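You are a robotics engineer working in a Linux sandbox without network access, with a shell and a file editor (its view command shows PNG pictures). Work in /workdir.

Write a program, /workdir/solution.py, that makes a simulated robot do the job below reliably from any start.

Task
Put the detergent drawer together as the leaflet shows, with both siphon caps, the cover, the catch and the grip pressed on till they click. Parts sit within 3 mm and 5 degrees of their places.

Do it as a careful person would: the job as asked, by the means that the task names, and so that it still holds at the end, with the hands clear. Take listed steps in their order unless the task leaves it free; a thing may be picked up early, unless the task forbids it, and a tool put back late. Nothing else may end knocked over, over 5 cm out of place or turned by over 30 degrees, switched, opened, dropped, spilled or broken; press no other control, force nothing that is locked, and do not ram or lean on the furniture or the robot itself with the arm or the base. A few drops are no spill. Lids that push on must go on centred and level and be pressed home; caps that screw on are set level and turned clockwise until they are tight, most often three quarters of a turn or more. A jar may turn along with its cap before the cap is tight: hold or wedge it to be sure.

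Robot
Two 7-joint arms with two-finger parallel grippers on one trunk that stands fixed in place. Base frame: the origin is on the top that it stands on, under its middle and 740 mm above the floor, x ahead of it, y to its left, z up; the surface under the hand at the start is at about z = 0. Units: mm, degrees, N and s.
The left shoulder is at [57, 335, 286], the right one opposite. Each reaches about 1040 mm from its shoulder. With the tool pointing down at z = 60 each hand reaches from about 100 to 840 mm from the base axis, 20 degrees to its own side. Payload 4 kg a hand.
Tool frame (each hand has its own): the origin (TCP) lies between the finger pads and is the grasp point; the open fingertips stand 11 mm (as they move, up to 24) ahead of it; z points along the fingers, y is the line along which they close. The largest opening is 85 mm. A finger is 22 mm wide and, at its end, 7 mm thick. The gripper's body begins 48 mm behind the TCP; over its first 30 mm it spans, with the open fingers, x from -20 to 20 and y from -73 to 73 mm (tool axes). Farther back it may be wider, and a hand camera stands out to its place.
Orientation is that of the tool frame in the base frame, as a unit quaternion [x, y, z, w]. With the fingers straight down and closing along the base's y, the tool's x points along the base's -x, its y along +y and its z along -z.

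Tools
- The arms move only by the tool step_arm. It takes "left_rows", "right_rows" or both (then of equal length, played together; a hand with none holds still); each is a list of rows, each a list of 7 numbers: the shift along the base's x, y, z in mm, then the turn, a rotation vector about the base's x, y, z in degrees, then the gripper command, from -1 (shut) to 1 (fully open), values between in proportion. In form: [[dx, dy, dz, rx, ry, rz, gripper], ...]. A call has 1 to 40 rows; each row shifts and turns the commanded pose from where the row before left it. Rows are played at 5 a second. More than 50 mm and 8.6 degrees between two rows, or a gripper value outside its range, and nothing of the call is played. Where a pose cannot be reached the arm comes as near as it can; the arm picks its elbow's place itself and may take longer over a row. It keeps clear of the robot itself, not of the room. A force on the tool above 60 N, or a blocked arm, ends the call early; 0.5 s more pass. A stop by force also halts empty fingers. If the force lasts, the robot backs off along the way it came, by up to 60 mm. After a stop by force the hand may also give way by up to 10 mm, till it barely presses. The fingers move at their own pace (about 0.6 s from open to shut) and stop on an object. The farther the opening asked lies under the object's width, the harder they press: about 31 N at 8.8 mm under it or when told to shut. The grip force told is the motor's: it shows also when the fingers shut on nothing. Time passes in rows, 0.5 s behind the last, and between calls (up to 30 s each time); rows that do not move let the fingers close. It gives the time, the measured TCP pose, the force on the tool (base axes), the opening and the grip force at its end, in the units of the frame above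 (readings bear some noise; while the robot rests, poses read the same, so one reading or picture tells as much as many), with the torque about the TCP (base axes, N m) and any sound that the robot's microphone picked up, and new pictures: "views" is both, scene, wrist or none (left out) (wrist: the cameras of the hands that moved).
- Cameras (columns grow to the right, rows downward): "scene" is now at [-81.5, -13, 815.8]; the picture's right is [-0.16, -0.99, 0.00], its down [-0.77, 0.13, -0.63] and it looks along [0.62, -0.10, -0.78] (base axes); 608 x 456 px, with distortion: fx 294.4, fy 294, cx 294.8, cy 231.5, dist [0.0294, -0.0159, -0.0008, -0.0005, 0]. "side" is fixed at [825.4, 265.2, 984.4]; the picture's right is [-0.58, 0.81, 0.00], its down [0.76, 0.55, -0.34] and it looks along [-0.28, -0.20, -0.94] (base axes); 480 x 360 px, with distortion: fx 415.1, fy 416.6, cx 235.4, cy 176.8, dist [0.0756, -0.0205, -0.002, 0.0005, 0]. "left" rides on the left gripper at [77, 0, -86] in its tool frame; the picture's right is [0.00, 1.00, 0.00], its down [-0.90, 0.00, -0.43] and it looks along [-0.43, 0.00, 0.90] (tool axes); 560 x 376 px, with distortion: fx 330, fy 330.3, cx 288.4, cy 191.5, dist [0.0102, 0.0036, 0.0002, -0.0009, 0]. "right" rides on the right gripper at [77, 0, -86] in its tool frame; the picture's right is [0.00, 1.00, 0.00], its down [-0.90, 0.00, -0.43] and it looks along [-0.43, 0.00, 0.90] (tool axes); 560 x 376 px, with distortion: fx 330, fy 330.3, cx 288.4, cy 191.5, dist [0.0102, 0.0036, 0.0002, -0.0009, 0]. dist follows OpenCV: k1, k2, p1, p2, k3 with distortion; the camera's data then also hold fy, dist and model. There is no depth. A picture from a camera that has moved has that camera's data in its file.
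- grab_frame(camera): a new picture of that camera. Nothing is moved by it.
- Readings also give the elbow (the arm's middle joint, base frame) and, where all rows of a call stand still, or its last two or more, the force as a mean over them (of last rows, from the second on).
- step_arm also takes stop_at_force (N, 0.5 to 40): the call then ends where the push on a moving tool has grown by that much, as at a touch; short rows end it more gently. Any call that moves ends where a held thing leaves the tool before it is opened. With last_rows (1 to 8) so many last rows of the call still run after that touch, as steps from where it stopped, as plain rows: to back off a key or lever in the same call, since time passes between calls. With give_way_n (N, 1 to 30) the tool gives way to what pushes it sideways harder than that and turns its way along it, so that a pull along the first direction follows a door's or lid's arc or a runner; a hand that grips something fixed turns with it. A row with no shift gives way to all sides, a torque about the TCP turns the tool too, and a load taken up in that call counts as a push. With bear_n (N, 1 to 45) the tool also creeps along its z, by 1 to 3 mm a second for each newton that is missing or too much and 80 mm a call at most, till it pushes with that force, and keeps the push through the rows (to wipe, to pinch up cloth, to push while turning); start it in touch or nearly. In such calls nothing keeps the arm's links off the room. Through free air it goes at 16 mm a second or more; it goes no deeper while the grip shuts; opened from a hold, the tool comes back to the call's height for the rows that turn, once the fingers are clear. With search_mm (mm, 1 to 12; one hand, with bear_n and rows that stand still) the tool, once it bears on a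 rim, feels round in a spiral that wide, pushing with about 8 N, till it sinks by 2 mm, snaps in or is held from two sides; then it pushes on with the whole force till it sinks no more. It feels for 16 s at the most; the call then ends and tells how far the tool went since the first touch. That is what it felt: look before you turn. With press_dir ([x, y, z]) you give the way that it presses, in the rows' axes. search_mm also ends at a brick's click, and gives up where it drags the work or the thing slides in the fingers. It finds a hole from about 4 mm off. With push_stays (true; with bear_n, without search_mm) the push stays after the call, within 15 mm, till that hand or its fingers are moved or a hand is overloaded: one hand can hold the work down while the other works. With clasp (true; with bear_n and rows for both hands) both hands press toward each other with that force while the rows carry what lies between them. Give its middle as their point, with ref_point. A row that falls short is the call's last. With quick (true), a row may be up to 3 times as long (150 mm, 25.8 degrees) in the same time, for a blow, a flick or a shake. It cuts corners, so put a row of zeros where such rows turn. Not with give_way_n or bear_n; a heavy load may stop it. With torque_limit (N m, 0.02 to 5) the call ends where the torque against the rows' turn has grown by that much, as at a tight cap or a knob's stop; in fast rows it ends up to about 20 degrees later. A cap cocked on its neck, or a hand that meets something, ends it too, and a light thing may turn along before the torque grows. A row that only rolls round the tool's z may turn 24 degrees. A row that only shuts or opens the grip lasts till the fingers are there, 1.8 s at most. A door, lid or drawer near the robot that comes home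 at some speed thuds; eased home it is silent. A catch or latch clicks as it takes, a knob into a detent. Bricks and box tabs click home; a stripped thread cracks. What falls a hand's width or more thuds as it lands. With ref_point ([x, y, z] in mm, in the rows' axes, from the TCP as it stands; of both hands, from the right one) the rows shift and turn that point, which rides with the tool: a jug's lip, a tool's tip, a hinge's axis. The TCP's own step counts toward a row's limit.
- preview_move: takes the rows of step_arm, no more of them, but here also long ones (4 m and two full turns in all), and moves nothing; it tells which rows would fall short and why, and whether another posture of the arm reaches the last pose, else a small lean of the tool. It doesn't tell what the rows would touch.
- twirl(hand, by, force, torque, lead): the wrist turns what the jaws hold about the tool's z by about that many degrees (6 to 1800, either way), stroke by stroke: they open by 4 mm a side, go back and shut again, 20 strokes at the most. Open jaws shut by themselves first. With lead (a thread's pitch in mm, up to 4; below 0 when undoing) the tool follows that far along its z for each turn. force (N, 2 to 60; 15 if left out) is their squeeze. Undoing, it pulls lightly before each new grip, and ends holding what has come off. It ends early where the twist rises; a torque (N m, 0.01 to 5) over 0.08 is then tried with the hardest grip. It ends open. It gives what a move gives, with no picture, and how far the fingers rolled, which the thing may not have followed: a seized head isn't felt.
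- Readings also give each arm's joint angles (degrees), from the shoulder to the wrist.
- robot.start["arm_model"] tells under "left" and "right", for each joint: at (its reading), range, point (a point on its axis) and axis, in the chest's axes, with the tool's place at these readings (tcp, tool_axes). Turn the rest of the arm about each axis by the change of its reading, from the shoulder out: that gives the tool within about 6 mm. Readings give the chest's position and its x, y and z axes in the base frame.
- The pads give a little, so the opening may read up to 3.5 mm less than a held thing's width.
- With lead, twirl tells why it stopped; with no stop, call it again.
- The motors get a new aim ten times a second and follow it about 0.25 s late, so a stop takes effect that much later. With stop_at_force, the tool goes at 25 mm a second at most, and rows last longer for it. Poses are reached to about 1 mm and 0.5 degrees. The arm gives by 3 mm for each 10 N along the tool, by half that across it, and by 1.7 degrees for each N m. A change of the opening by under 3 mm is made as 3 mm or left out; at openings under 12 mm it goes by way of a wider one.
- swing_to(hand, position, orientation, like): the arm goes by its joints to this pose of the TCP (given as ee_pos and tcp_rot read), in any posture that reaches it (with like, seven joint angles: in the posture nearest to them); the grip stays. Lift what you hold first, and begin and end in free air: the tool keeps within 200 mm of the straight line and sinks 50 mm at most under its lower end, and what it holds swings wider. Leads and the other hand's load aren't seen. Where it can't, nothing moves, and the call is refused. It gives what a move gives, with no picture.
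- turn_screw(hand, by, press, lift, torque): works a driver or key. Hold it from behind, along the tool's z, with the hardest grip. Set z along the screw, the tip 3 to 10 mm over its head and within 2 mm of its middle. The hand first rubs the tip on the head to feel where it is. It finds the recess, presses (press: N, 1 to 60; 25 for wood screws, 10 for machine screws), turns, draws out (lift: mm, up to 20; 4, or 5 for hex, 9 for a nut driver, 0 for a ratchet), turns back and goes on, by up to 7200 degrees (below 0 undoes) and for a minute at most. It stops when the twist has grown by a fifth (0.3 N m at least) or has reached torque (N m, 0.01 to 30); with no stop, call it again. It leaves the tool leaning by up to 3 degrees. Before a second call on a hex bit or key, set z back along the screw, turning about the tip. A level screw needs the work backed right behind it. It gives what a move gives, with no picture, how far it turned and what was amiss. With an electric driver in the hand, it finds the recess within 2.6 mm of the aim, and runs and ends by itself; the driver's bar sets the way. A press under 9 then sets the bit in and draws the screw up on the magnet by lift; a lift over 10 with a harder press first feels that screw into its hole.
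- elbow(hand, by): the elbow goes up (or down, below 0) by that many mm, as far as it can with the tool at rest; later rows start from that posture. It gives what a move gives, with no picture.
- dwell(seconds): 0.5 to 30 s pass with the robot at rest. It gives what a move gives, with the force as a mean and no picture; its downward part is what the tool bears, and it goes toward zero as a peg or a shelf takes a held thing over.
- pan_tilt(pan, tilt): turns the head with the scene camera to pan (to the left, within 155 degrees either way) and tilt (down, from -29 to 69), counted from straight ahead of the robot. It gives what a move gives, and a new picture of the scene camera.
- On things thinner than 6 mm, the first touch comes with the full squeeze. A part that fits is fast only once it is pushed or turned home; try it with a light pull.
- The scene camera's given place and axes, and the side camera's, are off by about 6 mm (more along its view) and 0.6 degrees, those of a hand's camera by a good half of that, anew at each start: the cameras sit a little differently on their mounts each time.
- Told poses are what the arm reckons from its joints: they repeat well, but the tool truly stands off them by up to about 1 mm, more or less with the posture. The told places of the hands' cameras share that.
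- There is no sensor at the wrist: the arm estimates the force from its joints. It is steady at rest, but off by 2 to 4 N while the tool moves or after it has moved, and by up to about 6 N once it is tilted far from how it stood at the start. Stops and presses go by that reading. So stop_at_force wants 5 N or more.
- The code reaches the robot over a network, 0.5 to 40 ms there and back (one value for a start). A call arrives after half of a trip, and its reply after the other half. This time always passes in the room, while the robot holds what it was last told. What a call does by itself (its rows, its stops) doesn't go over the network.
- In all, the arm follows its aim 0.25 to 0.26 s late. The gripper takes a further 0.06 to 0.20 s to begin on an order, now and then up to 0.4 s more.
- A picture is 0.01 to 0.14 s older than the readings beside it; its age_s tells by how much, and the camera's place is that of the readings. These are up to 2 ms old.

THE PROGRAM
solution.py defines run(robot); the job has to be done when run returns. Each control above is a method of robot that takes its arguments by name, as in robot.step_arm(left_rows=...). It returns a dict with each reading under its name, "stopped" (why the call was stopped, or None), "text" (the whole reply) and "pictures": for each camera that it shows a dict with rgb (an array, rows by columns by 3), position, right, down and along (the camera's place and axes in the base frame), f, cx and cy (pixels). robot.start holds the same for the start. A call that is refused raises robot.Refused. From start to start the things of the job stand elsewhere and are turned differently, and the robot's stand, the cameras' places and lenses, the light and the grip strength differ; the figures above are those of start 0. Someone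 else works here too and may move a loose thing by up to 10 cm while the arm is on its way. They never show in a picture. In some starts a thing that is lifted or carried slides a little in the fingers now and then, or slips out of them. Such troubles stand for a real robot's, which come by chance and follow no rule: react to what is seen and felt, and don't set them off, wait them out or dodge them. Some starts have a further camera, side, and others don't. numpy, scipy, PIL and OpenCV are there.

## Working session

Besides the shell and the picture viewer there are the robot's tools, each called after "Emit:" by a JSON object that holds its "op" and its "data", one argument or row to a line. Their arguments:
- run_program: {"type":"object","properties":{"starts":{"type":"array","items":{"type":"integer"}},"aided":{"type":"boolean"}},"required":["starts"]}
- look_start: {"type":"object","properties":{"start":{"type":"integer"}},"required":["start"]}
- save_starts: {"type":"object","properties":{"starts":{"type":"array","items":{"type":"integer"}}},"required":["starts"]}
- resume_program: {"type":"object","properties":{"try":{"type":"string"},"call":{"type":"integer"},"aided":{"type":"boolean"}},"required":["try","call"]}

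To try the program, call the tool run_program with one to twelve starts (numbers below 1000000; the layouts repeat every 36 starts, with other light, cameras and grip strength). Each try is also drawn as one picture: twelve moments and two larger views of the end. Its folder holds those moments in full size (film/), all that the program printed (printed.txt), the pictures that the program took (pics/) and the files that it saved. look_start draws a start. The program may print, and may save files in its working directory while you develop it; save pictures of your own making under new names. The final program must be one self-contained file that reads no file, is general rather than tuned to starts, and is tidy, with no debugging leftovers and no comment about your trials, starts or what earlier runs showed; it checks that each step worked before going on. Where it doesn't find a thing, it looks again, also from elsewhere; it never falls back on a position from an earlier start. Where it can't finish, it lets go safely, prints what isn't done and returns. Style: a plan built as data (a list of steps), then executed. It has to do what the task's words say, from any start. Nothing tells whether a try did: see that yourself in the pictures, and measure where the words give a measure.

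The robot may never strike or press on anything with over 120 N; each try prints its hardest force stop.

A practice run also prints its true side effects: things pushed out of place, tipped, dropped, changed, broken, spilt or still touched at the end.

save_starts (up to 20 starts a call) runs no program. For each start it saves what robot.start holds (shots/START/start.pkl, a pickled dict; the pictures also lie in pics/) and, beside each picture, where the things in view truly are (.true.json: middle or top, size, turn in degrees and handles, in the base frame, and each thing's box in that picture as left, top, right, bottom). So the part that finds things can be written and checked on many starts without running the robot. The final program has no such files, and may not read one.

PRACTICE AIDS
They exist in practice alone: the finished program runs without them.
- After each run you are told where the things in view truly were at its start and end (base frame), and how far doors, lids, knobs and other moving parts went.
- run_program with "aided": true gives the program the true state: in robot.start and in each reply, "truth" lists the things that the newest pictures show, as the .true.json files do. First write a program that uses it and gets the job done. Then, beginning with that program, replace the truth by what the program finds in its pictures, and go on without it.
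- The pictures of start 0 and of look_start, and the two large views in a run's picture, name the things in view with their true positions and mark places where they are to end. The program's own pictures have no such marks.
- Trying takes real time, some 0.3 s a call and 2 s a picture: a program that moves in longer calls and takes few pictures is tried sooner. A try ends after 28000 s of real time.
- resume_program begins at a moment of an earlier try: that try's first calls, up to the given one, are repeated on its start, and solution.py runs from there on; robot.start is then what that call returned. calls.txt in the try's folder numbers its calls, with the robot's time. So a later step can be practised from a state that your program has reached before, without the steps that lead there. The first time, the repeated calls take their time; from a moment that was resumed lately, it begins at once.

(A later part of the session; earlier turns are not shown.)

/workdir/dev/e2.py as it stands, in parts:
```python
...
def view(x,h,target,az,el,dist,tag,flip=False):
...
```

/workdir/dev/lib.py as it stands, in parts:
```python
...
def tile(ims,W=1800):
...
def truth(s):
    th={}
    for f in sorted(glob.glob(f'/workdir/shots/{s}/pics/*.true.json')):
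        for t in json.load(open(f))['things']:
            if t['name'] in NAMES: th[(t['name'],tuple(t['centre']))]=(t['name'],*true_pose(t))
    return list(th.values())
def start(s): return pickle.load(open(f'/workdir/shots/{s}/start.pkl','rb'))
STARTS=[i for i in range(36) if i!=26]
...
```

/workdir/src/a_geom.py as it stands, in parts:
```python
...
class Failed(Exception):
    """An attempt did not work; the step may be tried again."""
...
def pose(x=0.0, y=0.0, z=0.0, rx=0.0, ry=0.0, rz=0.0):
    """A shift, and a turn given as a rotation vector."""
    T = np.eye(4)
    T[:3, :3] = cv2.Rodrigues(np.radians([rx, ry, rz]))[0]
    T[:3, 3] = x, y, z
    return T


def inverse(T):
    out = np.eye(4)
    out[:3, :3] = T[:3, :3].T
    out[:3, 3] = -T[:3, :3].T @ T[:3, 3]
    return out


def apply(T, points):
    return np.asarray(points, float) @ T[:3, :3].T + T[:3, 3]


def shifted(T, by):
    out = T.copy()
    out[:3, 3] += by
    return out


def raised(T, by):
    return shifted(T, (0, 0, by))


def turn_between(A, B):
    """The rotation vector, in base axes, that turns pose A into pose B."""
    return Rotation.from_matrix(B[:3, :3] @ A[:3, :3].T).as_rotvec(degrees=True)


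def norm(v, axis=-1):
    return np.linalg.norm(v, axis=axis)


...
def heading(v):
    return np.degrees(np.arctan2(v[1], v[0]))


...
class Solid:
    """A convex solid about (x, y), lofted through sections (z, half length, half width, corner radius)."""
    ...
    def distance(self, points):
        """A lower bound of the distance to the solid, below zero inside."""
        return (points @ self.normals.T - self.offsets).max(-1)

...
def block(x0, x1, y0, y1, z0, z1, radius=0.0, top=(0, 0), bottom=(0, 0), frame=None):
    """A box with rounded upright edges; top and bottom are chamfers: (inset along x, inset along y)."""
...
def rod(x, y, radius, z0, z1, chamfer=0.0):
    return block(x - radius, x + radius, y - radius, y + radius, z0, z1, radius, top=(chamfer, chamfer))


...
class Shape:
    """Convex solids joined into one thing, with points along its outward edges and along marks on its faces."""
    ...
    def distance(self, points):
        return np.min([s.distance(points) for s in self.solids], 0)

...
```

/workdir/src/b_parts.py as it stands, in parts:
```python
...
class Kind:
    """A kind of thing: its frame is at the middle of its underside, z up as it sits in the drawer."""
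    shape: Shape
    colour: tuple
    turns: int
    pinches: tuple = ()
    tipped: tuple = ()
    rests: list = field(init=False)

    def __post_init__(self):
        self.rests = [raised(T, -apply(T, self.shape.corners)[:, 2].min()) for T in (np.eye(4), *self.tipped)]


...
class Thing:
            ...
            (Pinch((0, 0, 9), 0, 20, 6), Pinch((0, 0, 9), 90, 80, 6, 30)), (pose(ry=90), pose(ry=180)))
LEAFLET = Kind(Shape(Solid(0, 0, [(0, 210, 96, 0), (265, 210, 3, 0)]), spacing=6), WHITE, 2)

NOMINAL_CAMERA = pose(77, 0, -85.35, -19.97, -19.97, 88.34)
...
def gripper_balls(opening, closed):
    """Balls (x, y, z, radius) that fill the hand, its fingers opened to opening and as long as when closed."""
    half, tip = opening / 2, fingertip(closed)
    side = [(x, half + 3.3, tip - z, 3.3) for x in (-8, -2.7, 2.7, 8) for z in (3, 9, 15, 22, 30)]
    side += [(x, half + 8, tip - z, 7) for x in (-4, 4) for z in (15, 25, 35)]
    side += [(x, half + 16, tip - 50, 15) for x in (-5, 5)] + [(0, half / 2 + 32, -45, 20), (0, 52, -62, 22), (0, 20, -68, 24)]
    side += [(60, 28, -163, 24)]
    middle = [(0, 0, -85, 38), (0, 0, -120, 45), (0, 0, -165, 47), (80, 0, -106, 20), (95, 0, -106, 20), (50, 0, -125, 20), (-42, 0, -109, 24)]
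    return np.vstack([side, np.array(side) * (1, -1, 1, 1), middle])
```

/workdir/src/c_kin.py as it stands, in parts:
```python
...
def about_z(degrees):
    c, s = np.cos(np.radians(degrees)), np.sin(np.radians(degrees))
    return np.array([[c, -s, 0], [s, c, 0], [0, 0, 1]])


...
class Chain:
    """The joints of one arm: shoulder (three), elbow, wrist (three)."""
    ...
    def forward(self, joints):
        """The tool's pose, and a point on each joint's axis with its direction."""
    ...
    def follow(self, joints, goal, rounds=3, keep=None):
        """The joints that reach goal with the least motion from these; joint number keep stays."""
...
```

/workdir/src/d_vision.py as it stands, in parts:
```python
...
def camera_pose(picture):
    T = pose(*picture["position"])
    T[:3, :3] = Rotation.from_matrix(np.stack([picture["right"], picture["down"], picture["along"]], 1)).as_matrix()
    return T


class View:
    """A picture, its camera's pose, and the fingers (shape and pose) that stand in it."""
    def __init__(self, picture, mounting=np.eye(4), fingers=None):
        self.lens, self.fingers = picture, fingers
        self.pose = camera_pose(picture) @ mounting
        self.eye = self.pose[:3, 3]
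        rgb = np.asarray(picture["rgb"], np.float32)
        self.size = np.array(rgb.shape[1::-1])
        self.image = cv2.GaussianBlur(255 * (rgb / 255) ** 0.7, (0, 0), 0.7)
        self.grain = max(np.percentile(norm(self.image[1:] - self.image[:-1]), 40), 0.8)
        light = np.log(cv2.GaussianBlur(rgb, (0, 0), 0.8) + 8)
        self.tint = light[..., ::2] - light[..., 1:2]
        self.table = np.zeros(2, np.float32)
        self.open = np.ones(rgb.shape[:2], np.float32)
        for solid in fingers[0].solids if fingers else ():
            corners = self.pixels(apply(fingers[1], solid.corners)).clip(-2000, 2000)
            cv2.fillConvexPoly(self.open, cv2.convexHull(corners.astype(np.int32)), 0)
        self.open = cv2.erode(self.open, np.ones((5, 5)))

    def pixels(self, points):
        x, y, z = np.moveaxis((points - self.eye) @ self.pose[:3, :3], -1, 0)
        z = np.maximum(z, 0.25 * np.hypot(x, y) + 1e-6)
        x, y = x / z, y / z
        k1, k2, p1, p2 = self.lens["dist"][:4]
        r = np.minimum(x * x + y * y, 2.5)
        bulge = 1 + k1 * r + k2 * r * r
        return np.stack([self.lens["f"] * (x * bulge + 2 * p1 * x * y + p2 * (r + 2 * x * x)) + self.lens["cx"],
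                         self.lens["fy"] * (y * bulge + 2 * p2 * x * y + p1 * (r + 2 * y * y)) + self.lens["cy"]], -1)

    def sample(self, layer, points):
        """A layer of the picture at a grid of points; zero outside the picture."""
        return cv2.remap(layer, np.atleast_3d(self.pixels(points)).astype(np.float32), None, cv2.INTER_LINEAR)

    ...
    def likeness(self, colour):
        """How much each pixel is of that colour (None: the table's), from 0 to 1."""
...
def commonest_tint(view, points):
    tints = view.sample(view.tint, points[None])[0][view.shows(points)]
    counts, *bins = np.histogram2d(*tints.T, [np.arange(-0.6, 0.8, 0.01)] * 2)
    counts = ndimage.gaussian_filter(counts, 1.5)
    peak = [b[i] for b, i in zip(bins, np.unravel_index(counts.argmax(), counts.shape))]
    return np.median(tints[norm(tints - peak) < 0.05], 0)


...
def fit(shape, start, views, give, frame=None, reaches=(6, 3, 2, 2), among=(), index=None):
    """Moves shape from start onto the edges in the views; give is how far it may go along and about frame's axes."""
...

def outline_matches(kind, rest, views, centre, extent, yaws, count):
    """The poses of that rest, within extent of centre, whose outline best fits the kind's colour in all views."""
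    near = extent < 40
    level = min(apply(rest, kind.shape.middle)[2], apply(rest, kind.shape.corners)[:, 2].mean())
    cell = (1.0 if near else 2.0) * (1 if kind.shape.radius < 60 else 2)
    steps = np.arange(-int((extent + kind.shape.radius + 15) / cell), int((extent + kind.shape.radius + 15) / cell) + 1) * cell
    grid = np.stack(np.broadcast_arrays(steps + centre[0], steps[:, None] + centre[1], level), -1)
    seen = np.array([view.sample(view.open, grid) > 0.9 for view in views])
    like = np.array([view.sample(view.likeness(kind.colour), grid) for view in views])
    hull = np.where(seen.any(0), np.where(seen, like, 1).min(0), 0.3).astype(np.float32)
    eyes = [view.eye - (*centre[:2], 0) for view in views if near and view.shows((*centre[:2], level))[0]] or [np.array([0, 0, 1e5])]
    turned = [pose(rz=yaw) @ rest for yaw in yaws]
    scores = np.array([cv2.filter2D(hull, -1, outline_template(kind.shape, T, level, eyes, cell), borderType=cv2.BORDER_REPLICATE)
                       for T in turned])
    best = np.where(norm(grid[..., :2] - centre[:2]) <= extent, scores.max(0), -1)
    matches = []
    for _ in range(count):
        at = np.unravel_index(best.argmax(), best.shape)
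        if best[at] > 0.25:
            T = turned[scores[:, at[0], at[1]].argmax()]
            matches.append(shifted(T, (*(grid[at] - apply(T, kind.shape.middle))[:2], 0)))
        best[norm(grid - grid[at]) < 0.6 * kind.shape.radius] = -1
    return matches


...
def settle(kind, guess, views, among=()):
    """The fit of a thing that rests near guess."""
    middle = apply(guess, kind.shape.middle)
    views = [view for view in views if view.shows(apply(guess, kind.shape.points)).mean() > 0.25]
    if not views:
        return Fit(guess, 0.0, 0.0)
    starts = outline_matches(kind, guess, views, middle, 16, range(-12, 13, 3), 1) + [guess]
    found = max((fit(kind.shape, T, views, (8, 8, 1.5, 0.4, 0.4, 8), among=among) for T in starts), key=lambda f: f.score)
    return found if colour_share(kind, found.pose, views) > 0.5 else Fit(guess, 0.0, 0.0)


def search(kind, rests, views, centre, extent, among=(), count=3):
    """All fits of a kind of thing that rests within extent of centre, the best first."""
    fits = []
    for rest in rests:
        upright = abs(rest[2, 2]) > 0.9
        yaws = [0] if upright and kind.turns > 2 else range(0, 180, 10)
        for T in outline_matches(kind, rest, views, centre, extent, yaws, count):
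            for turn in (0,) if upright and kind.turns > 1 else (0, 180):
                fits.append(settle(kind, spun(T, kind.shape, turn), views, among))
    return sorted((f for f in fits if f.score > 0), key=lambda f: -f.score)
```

View /workdir/pics/a.png

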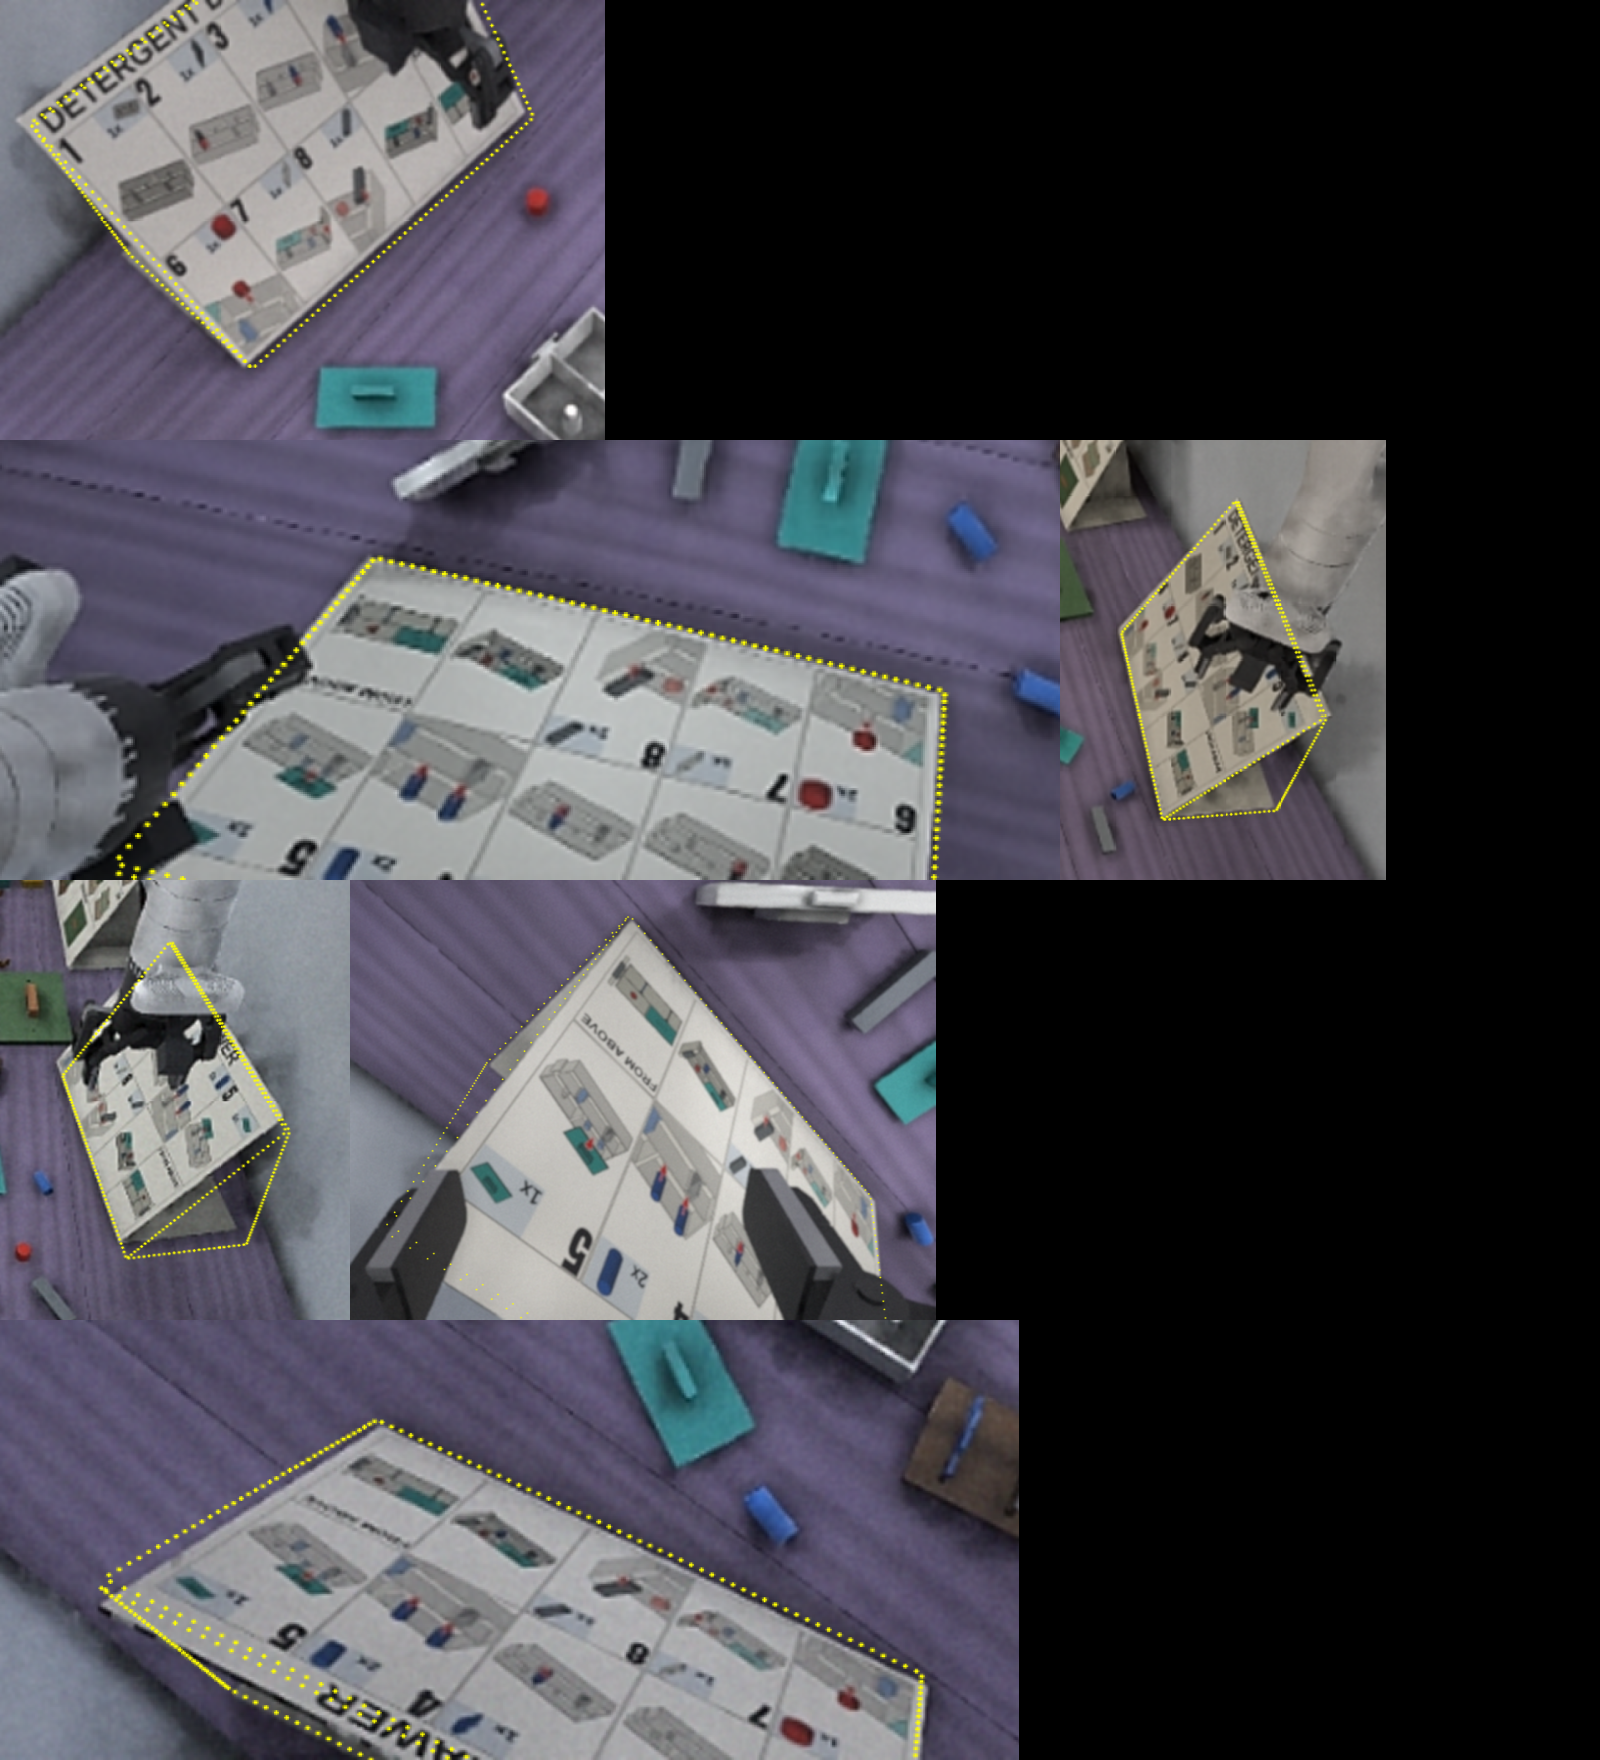

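```bash
cd /workdir; python - <<'E'
s=open('src/b_parts.py').read()
s=s.replace('''LEAFLET = Kind(Shape(Solid(0, 0, [(0, 210, 96, 0), (265, 210, 3, 0)]), spacing=6), WHITE, 2)
''','''LEAFLET = Kind(Shape(block(-210, 210, 0, 2, 0, 300, frame=pose(y=-96.5, z=1, rx=-28)), block(-208, 208, -90, 96, 0, 3), spacing=8),
               WHITE, 1, berth=8, level=2)
TRUNK = Kind(Shape(rod(0, 0, 52, 0, 70), block(-95, 95, -28, 28, 70, 170), block(-40, 20, -28, 28, 170, 720),
                   block(-150, 0, -80, 80, 720, 900), spacing=99), WHITE, 1, berth=6)
COLUMN = Kind(Shape(rod(0, 0, 50, 0, 340), spacing=99), WHITE, 1, berth=12)
''')
s=s.replace('''    """A kind of thing: its frame is at the middle of its underside, z up as it sits in the drawer."""''','''    """A kind of thing.  Its frame is at the middle of its underside, z up as it sits in the drawer.

    It looks the same after each of so many turns about z, may also lie in the tipped poses, is given a berth
    by the arms, and is searched for by its outline at the height level (else at about its middle).
    """''')
s=s.replace('''    tipped: tuple = ()
''','''    tipped: tuple = ()
    berth: float = 0.0
    level: float = None
''')
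s=s.replace('''    side += [(60, 28, -163, 24)]
    middle = [(0, 0, -85, 38), (0, 0, -120, 45), (0, 0, -165, 47), (80, 0, -106, 20), (95, 0, -106, 20), (50, 0, -125, 20), (-42, 0, -109, 24)]
''','''    side += [(60, 28, -163, 28), (11, half, tip, 0), (-11, half, tip, 0), (11, half + 6.6, tip, 0), (-11, half + 6.6, tip, 0)]
    middle = [(0, 0, -85, 40), (0, 0, -120, 48), (0, 0, -165, 50), (80, 0, -106, 25), (93, 0, -106, 25), (50, 0, -125, 22),
              (-42, 0, -109, 27)]
''')
open('src/b_parts.py','w').write(s)

s=open('src/d_vision.py').read()
old=s[s.index("        self.open = np.ones(rgb.shape[:2], np.float32)"):s.index("    def pixels(self")]
s=s.replace(old,'''        self.open = np.ones(rgb.shape[:2], np.float32)
        self.open = self.past([fingers] if fingers else [])

    def past(self, among):
        """The part of the picture that these shapes, at their poses, leave open."""
        mask = np.ones_like(self.open)
        for shape, T in among:
            for solid in shape.solids:
                corners = self.pixels(apply(T, solid.corners)).clip(-2000, 2000)
                cv2.fillConvexPoly(mask, cv2.convexHull(corners.astype(np.int32)), 0)
        return self.open * cv2.erode(mask, np.ones((5, 5)))

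''')
s=s.replace('''def outline_matches(kind, rest, views, centre, extent, yaws, count):''','''def outline_matches(kind, rest, views, centre, extent, yaws, count, among):''')
s=s.replace('''    level = min(apply(rest, kind.shape.middle)[2], apply(rest, kind.shape.corners)[:, 2].mean())
''','''    level = kind.level or min(apply(rest, kind.shape.middle)[2], apply(rest, kind.shape.corners)[:, 2].mean())
''')
s=s.replace("seen = np.array([view.sample(view.open, grid) > 0.9 for view in views])","seen = np.array([view.sample(view.past(among), grid) > 0.9 for view in views])")
s=s.replace("    starts = outline_matches(kind, guess, views, middle, 16, range(-12, 13, 3), 1) + [guess]\n    found = max((fit(kind.shape, T, views, (8, 8, 1.5, 0.4, 0.4, 8), among=among) for T in starts), key=lambda f: f.score)",
"""    spin = 0 if kind.turns > 2 and abs(guess[2, 2]) > 0.9 else 12
    starts = outline_matches(kind, guess, views, middle, 16, range(-spin, spin + 1, 3), 1, ()) + [guess]
    found = max((fit(kind.shape, T, views, (8, 8, 1, 0.3, 0.3, spin + 0.1), among=among) for T in starts), key=lambda f: f.score)""")
s=s.replace("for T in outline_matches(kind, rest, views, centre, extent, yaws, count):","for T in outline_matches(kind, rest, views, centre, extent, yaws, count, among):")
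open('src/d_vision.py','w').write(s)
E
cat > src/e_rig.py <<'E'


# ---------------------------------------------------------------- the robot

class Arm:
    """One arm: its readings, its camera's calibration, and what it holds."""

    def __init__(self, name, start):
        chest = pose(*start["chest position"])
        chest[:3, :3] = np.array(start["chest axes"]).T
        self.name, self.chain = name, Chain(start["arm_model"][name], chest)
        self.offset, self.asked = np.zeros(3), 85.0
        self.mounting = self.table = None
        self.load = self.held = self.held_width = None
        self.read(start)

    def read(self, reply):
        self.joints = np.array(reply[self.name + "_joint angles"], float)
        self.opening = float(reply[self.name + "_grip_width"])
        self.force = np.array(reply[self.name + "_ft_force"], float)
        self.tool = pose(*(self.offset + reply[self.name + "_ee_pos"]))
        self.tool[:3, :3] = Rotation.from_quat(reply[self.name + "_tcp_rot"]).as_matrix()

    def links(self, joints):
        """The tool's pose, and balls that fill the upper arm (the first five), the forearm and the wrist."""
        tool, points, _ = self.chain.forward(joints)
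        shoulder, elbow, wrist = points[1::2]
        centres = np.vstack([np.linspace(shoulder, elbow, 6)[1:], np.linspace(elbow, wrist, 6)[1:],
                             np.linspace(wrist, apply(tool, (0, 0, -200)), 3)[1:]])
        return tool, np.c_[centres, [60] * 5 + [54] * 5 + [50] * 2]


class Rig:
    """The robot's calls.  Each move notices when a held part is gone."""

    def __init__(self, robot):
        self.robot = robot
        self.arms = [Arm(name, robot.start) for name in ("left", "right")]
        self.clicks = 0

    def call(self, tool, **arguments):
        reply = getattr(self.robot, tool)(**arguments)
        self.clicks += "click" in reply["text"].lower()
        trace(tool, reply)  #DBG
        for arm in self.arms:
            arm.read(reply)
        for arm in self.arms:
            if arm.load and arm.opening < 0.5 * arm.held_width:
                lost, arm.load = arm.load, None
                lost.pose = arm.tool @ arm.held
                raise Failed(f"the {lost.name} has left the fingers")
        return reply

    def step(self, arm, goal, pace=20.0, rest=0, **options):
        """Moves the tool straight to goal by pace mm a row; tells whether something stopped it."""
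        shift, turn = goal[:3, 3] - arm.tool[:3, 3], turn_between(arm.tool, goal)
        count = int(np.clip(np.ceil(max(norm(shift) / pace, norm(turn) / 5)), 1, 40 - rest))
        rows = np.zeros((count + rest, 7))
        rows[:count, :6], rows[:, 6] = np.r_[shift, turn] / count, arm.asked / 42.5 - 1
        return bool(self.call("step_arm", **{arm.name + "_rows": rows.tolist()}, **options)["stopped"])

    def swing(self, arm, joints):
        goal = arm.chain.forward(joints)[0]
        try:
            self.call("swing_to", hand=arm.name, position=goal[:3, 3].tolist(), like=joints.tolist(),
                      orientation=Rotation.from_matrix(goal[:3, :3]).as_quat().tolist())
        except self.robot.Refused as refusal:  #DBG
            note("refused", refusal, arm.joints, joints)  #DBG
            self.step(arm, goal)  #DBG
        except self.robot.Refused:
            self.step(arm, goal)
        if norm(arm.tool[:3, 3] - goal[:3, 3]) > 8 or norm(turn_between(arm.tool, goal)) > 4:
            raise Failed(f"the {arm.name} arm did not get there")

    def set_fingers(self, arm, opening):
        if opening != arm.asked:
            arm.asked = opening
            self.step(arm, arm.tool)

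    def picture(self, arm):
        self.call("dwell", seconds=0.5)
        picture = self.robot.grab_frame(camera=arm.name)["pictures"][arm.name]
        shift = (camera_pose(picture) @ inverse(NOMINAL_CAMERA) - arm.tool)[:3, 3]
        arm.offset, arm.tool = arm.offset + shift, shifted(arm.tool, shift)
        return picture
E
cat > src/f_room.py <<'E'


# ---------------------------------------------------------------- the room, and ways through it

CELL = 5.0
GROUND = np.stack(np.broadcast_arrays(np.arange(-300, 1201, CELL), np.arange(-900, 1101, CELL)[:, None], 0.0), -1)
CLUTTER_HEIGHT = 45


def placed(balls, T):
    return np.c_[apply(T, balls[:, :3]), balls[:, 3]]


def gap_between(balls, others):
    return (norm(balls[:, None, :3] - others[:, :3]) - balls[:, 3:] - others[:, 3]).min()


def bare_table(view):
    """The cells of GROUND where view shows the table top; its seams are bridged."""
    return cv2.morphologyEx(view.sample(view.likeness(None) * view.open, GROUND), cv2.MORPH_CLOSE, np.ones((3, 3))) > 0.5


class Room:
    """What the arms have to keep clear of: the table, walls along it, the things on it and each other."""

    def __init__(self, arms, scene):
        self.arms = arms
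        self.things = [Thing("trunk", TRUNK, pose())] + [Thing("column", COLUMN, pose(*arm.chain.shoulder[:2])) for arm in arms]
        self.from_clutter = np.full(GROUND.shape[:2], 1e3)
        radius = norm(GROUND)
        scene.table = commonest_tint(scene, GROUND[(radius > 120) & (radius < 380)])
        patches, _ = ndimage.label(ndimage.binary_opening(bare_table(scene), iterations=2))
        self.top = GROUND[patches == np.bincount(patches[(patches > 0) & (radius < 380)]).argmax()]
        turns = [about_z(a) for a in range(-90, 90)]
        self.along, self.across, _ = min(turns, key=lambda R: np.ptp(np.percentile(self.top[::7] @ R[:, 1], (0.5, 99.5)))).T
        self.walls = [(side, max(np.percentile(self.top @ side, 99.7) - 15, *(arm.chain.shoulder @ side + 110 for arm in arms)))
                      for side in (self.across, -self.across)]

    def shapes(self, but=()):
        return [(t.kind.shape, t.pose) for t in self.things if t.pose is not None and t not in but]

    def map_clutter(self, views):
        """Marks what is neither bare table nor a known thing."""
        seen = np.any([view.sample(view.past(self.shapes()), GROUND) > 0.9 for view in views], 0)
        clutter = ndimage.binary_opening(seen & ~np.any([bare_table(view) for view in views], 0), np.ones((3, 3)))
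        self.from_clutter = CELL * (ndimage.distance_transform_edt(~clutter) - 0.5)

    def gap(self, balls, but=()):
        """How near the balls come to anything but the table top and the arms; 40 at the most."""
        centres, radii = balls[:, :3], balls[:, 3]
        cells = np.rint((centres[:, :2] - GROUND[0, 0, :2]) / CELL).astype(int).clip(0, np.array(GROUND.shape[1::-1]) - 1)
        gaps = [40, (np.maximum(self.from_clutter[cells[:, 1], cells[:, 0]], centres[:, 2] - CLUTTER_HEIGHT) - radii).min()]
        gaps += [(offset - centres @ side - radii).min() for side, offset in self.walls]
        for thing in self.things:
            if thing.pose is not None and thing not in but:
                shape, local = thing.kind.shape, (centres - thing.pose[:3, 3]) @ thing.pose[:3, :3]
                near = np.maximum(shape.low - local, local - shape.high).max(1) - radii < 40
                if near.any():
                    gaps.append((shape.distance(local[near]) - radii[near]).min() - thing.kind.berth)
        return min(gaps)

    def parked(self, arm):
        """A posture high above the work, close to the arm's own shoulder."""
        return np.array([heading(self.along), 0, 0, 48, 0, 112, 90]) * arm.chain.signs

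    def arm_gap(self, arm, joints, hand, but=()):
        """How near the arm and the balls in its hand come to anything, the other arm being parked."""
        other = self.arms[arm is self.arms[0]]
        other_tool, other_links = other.links(self.parked(other))
        other_links = np.vstack([other_links, placed(np.array([[0, 0, -30, 75], [25, 0, -130, 90]]), other_tool)])
        tool, links = arm.links(joints)
        hand = placed(hand, tool)
        bulky = hand[hand[:, 3] > 10]
        return min(self.gap(np.vstack([links[2:], hand]), but), gap_between(np.vstack([links, bulky]), other_links) - 15,
                   gap_between(bulky, links[:5]) - 10, (np.vstack([links, bulky]) @ (0, 0, 1, -1)).min() - 3)

    def posture(self, arm, tool, hand, also=(), but=()):
        """Joints for tool, and for each pose in also as reached from there, all clear and within range; or None."""
        best = None
        for swivel in (0, 20, -20, 40, -40, 60, -60):
            joints = arm.chain.posture(tool, swivel)
            if joints is None or arm.chain.slack(joints) < 4:
                continue
            joints = arm.chain.follow(joints, tool, 2, keep=2)
            postures = [joints] + [arm.chain.follow(joints, T, 4) for T in also]
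            slack = min(map(arm.chain.slack, postures))
            if slack > (best[0] + 3 if best else 5) and all(self.arm_gap(arm, q, hand, but) > 1.5 for q in postures):
                best = slack, postures
                if slack > 14:
                    break
        return best and best[1]

    def sweep(self, arm, first, last, lift, low):
        """Postures from first to last, the tool raised by lift on the way; with low it is kept no higher than that."""
        ends = [arm.chain.forward(q)[0] for q in (first, last)]
        count = int(max(abs(last - first).max() / 6, norm((ends[1] - ends[0])[:3, 3]) / 15, lift / 6, 1)) + 1
        postures = [first]
        for share in np.arange(1, count) / count:
            joints = first + share * (last - first)
            T = arm.chain.forward(joints)[0]
            rise = np.interp(share, (0, 1), [end[2, 3] for end in ends]) + lift * min(1, 5 * share, 5 - 5 * share) - T[2, 3]
            if low or rise > 0:
                joints = arm.chain.follow(joints, raised(T, rise), 3, keep=2)
            postures.append(joints)
        return postures + [last]

    def route(self, arm, first, last, hand, but=(), lifts=(0, 40, 80, 140, 220), low=False):
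        """The postures of a clear way from first to last, or None."""
        def gap(joints):
            return min(self.arm_gap(arm, joints, hand, but), (placed(hand, arm.chain.forward(joints)[0]) @ (0, 0, 1, -1)).min())

        ends = gap(first) - 1.5, gap(last) - 1.5
        for lift in lifts:
            postures = self.sweep(arm, first, last, lift, low)
            needed = [min(12, ends[0] + 3 * k, ends[1] + 3 * (len(postures) - 1 - k)) for k in range(len(postures))]
            if all(arm.chain.slack(q) > -3 and gap(q) > need for q, need in zip(postures[1:-1], needed[1:-1])):
                return thinned(arm.chain, postures)
        return None


def thinned(chain, postures):
    """The few postures between which plain joint moves stay on the way that all of them make."""
    places = [chain.forward(q)[0][:3, 3] for q in postures]
    kept, first = [], 0
    while first < len(postures) - 1:
        last = first + 1
        for end in range(first + 2, len(postures)):
            between = np.linspace(postures[first], postures[end], end - first + 1)
            stray = np.array([chain.forward(q)[0][:3, 3] for q in between[1:-1]]) - places[first + 1:end]
            if norm(stray).max() > 5 or abs(postures[end] - postures[first]).max() > 100:
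                break
            last = end
        kept.append(postures[last])
        first = last
    return kept
E
cat > dev/t4.py <<'E'
exec(open('/workdir/dev/lib.py').read())
class R: pass
for s in STARTS:
    r=R(); r.start=start(s); rig=Rig(r); room=Room(rig.arms,View(r.start['pictures']['scene'])); L=[q[2] for q in truth(s) if q[1] is LEAFLET][0]
    print(s,round(heading(room.along)),[round(o) for _,o in room.walls],[round(np.percentile(room.top@sd,99.7)) for sd,_ in room.walls],'leaflet back',round((apply(L,[[210,96,0],[-210,96,0]])@-room.across).max()),end=' | ')
a=rig.arms[0]; print(a.chain.signs, a.links(room.parked(a)))
E
python dev/t4.py
```

```text
0 26 [380, 535] [258, 550] leaflet back 697 | 1 45 [416, 434] [431, 449] leaflet back 407 | 2 1 [439, 462] [397, 477] leaflet back 479 | 3 46 [325, 528] [340, 543] leaflet back 526 | 4 3 [437, 470] [391, 485] leaflet back 476 | 5 2 [438, 493] [365, 508] leaflet back 429 | 6 -1 [441, 439] [446, 434] leaflet back 405 | 7 1 [439, 480] [386, 495] leaflet back 471 | 8 4 [435, 443] [438, 440] leaflet back 439 | 9 45 [416, 438] [431, 453] leaflet back 355 | 10 0 [440, 440] [440, 440] leaflet back 403 | 11 1 [439, 441] [446, 438] leaflet back 432 | 12 1 [439, 469] [399, 484] leaflet back 453 | 13 2 [438, 471] [390, 486] leaflet back 440 | 14 0 [440, 475] [390, 490] leaflet back 461 | 15 5 [434, 469] [384, 484] leaflet back 461 | 16 45 [331, 505] [346, 520] leaflet back 501 | 17 45 [385, 466] [400, 481] leaflet back 464 | 18 2 [438, 442] [447, 434] leaflet back 404 | 19 1 [439, 473] [395, 488] leaflet back 451 | 20 1 [439, 465] [388, 480] leaflet back 413 | 21 0 [440, 455] [400, 470] leaflet back 431 | 22 2 [438, 484] [369, 499] leaflet back 466 | 23 3 [437, 467] [394, 482] leaflet back 464 | 24 1 [439, 441] [446, 421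] leaflet back 395 | 25 0 [440, 480] [390, 495] leaflet back 420 | 27 1 [439, 485] [380, 500] leaflet back 458 | 28 3 [436, 479] [384, 494] leaflet back 464 | 29 45 [331, 498] [346, 513] leaflet back 470 | 30 0 [440, 485] [385, 500] leaflet back 429 | 31 1 [439, 475] [400, 490] leaflet back 465 | 32 -1 [441, 450] [405, 465] leaflet back 454 | 33 1 [439, 479] [381, 494] leaflet back 428 | 34 45 [416, 430] [431, 445] leaflet back 397 | 35 2 [438, 462] [399, 477] leaflet back 470 | [-1.  1.  1.  1.  1.  1.  1.] (array([[  0.03,  -0.94,   0.34, 399.38],
       [ -1.  ,  -0.03,   0.01, 340.47],
       [ -0.  ,  -0.34,  -0.94, 626.14],
       [  0.  ,   0.  ,   0.  ,   1.  ]]), array([[ 59.86, 335.34, 369.96,  60.  ],
       [ 59.85, 335.34, 454.12,  60.  ],
       [ 59.85, 335.34, 538.28,  60.  ],
       [ 59.84, 335.34, 622.44,  60.  ],
       [ 59.83, 335.34, 706.61,  60.  ],
       [106.58, 335.67, 748.68,  54.  ],
       [153.33, 336.  , 790.75,  54.  ],
       [200.07, 336.34, 832.83,  54.  ],
       [246.82, 336.67, 874.9 ,  54.  ],
       [293.57, 337.  , 916.97,  54.  ],
       [312.29, 337.54, 865.53,  50.  ],
       [331.01, 338.07, 814.08,  50.  ]]))
```

```bash
cd /workdir; cat > dev/t5.py <<'E'
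exec(open('/workdir/dev/lib.py').read())
G=np.stack(np.broadcast_arrays(np.arange(-400,2001,10.),np.arange(-1000,2001,10.)[:,None],0.0),-1); ims=[]
for s in (0,3,8,15,16,24,9,22):
    v=View(start(s)['pictures']['scene']); r=norm(GROUND); v.table=commonest_tint(v,GROUND[(r>120)&(r<380)])
    m=v.sample(v.likeness(None),G)>.5; im=v.sample(np.asarray(v.lens['rgb'])[...,::-1].copy(),G); m2=ndimage.binary_opening(m,iterations=2); im[m]=(0,160,0); im[m2]=(0,255,0); ims.append(np.ascontiguousarray(im.transpose(1,0,2)[::-1,::-1]))
cv2.imwrite('/workdir/pics/a.png',tile(ims,1210))
E
python dev/t5.py
```

```text
(no output)
```

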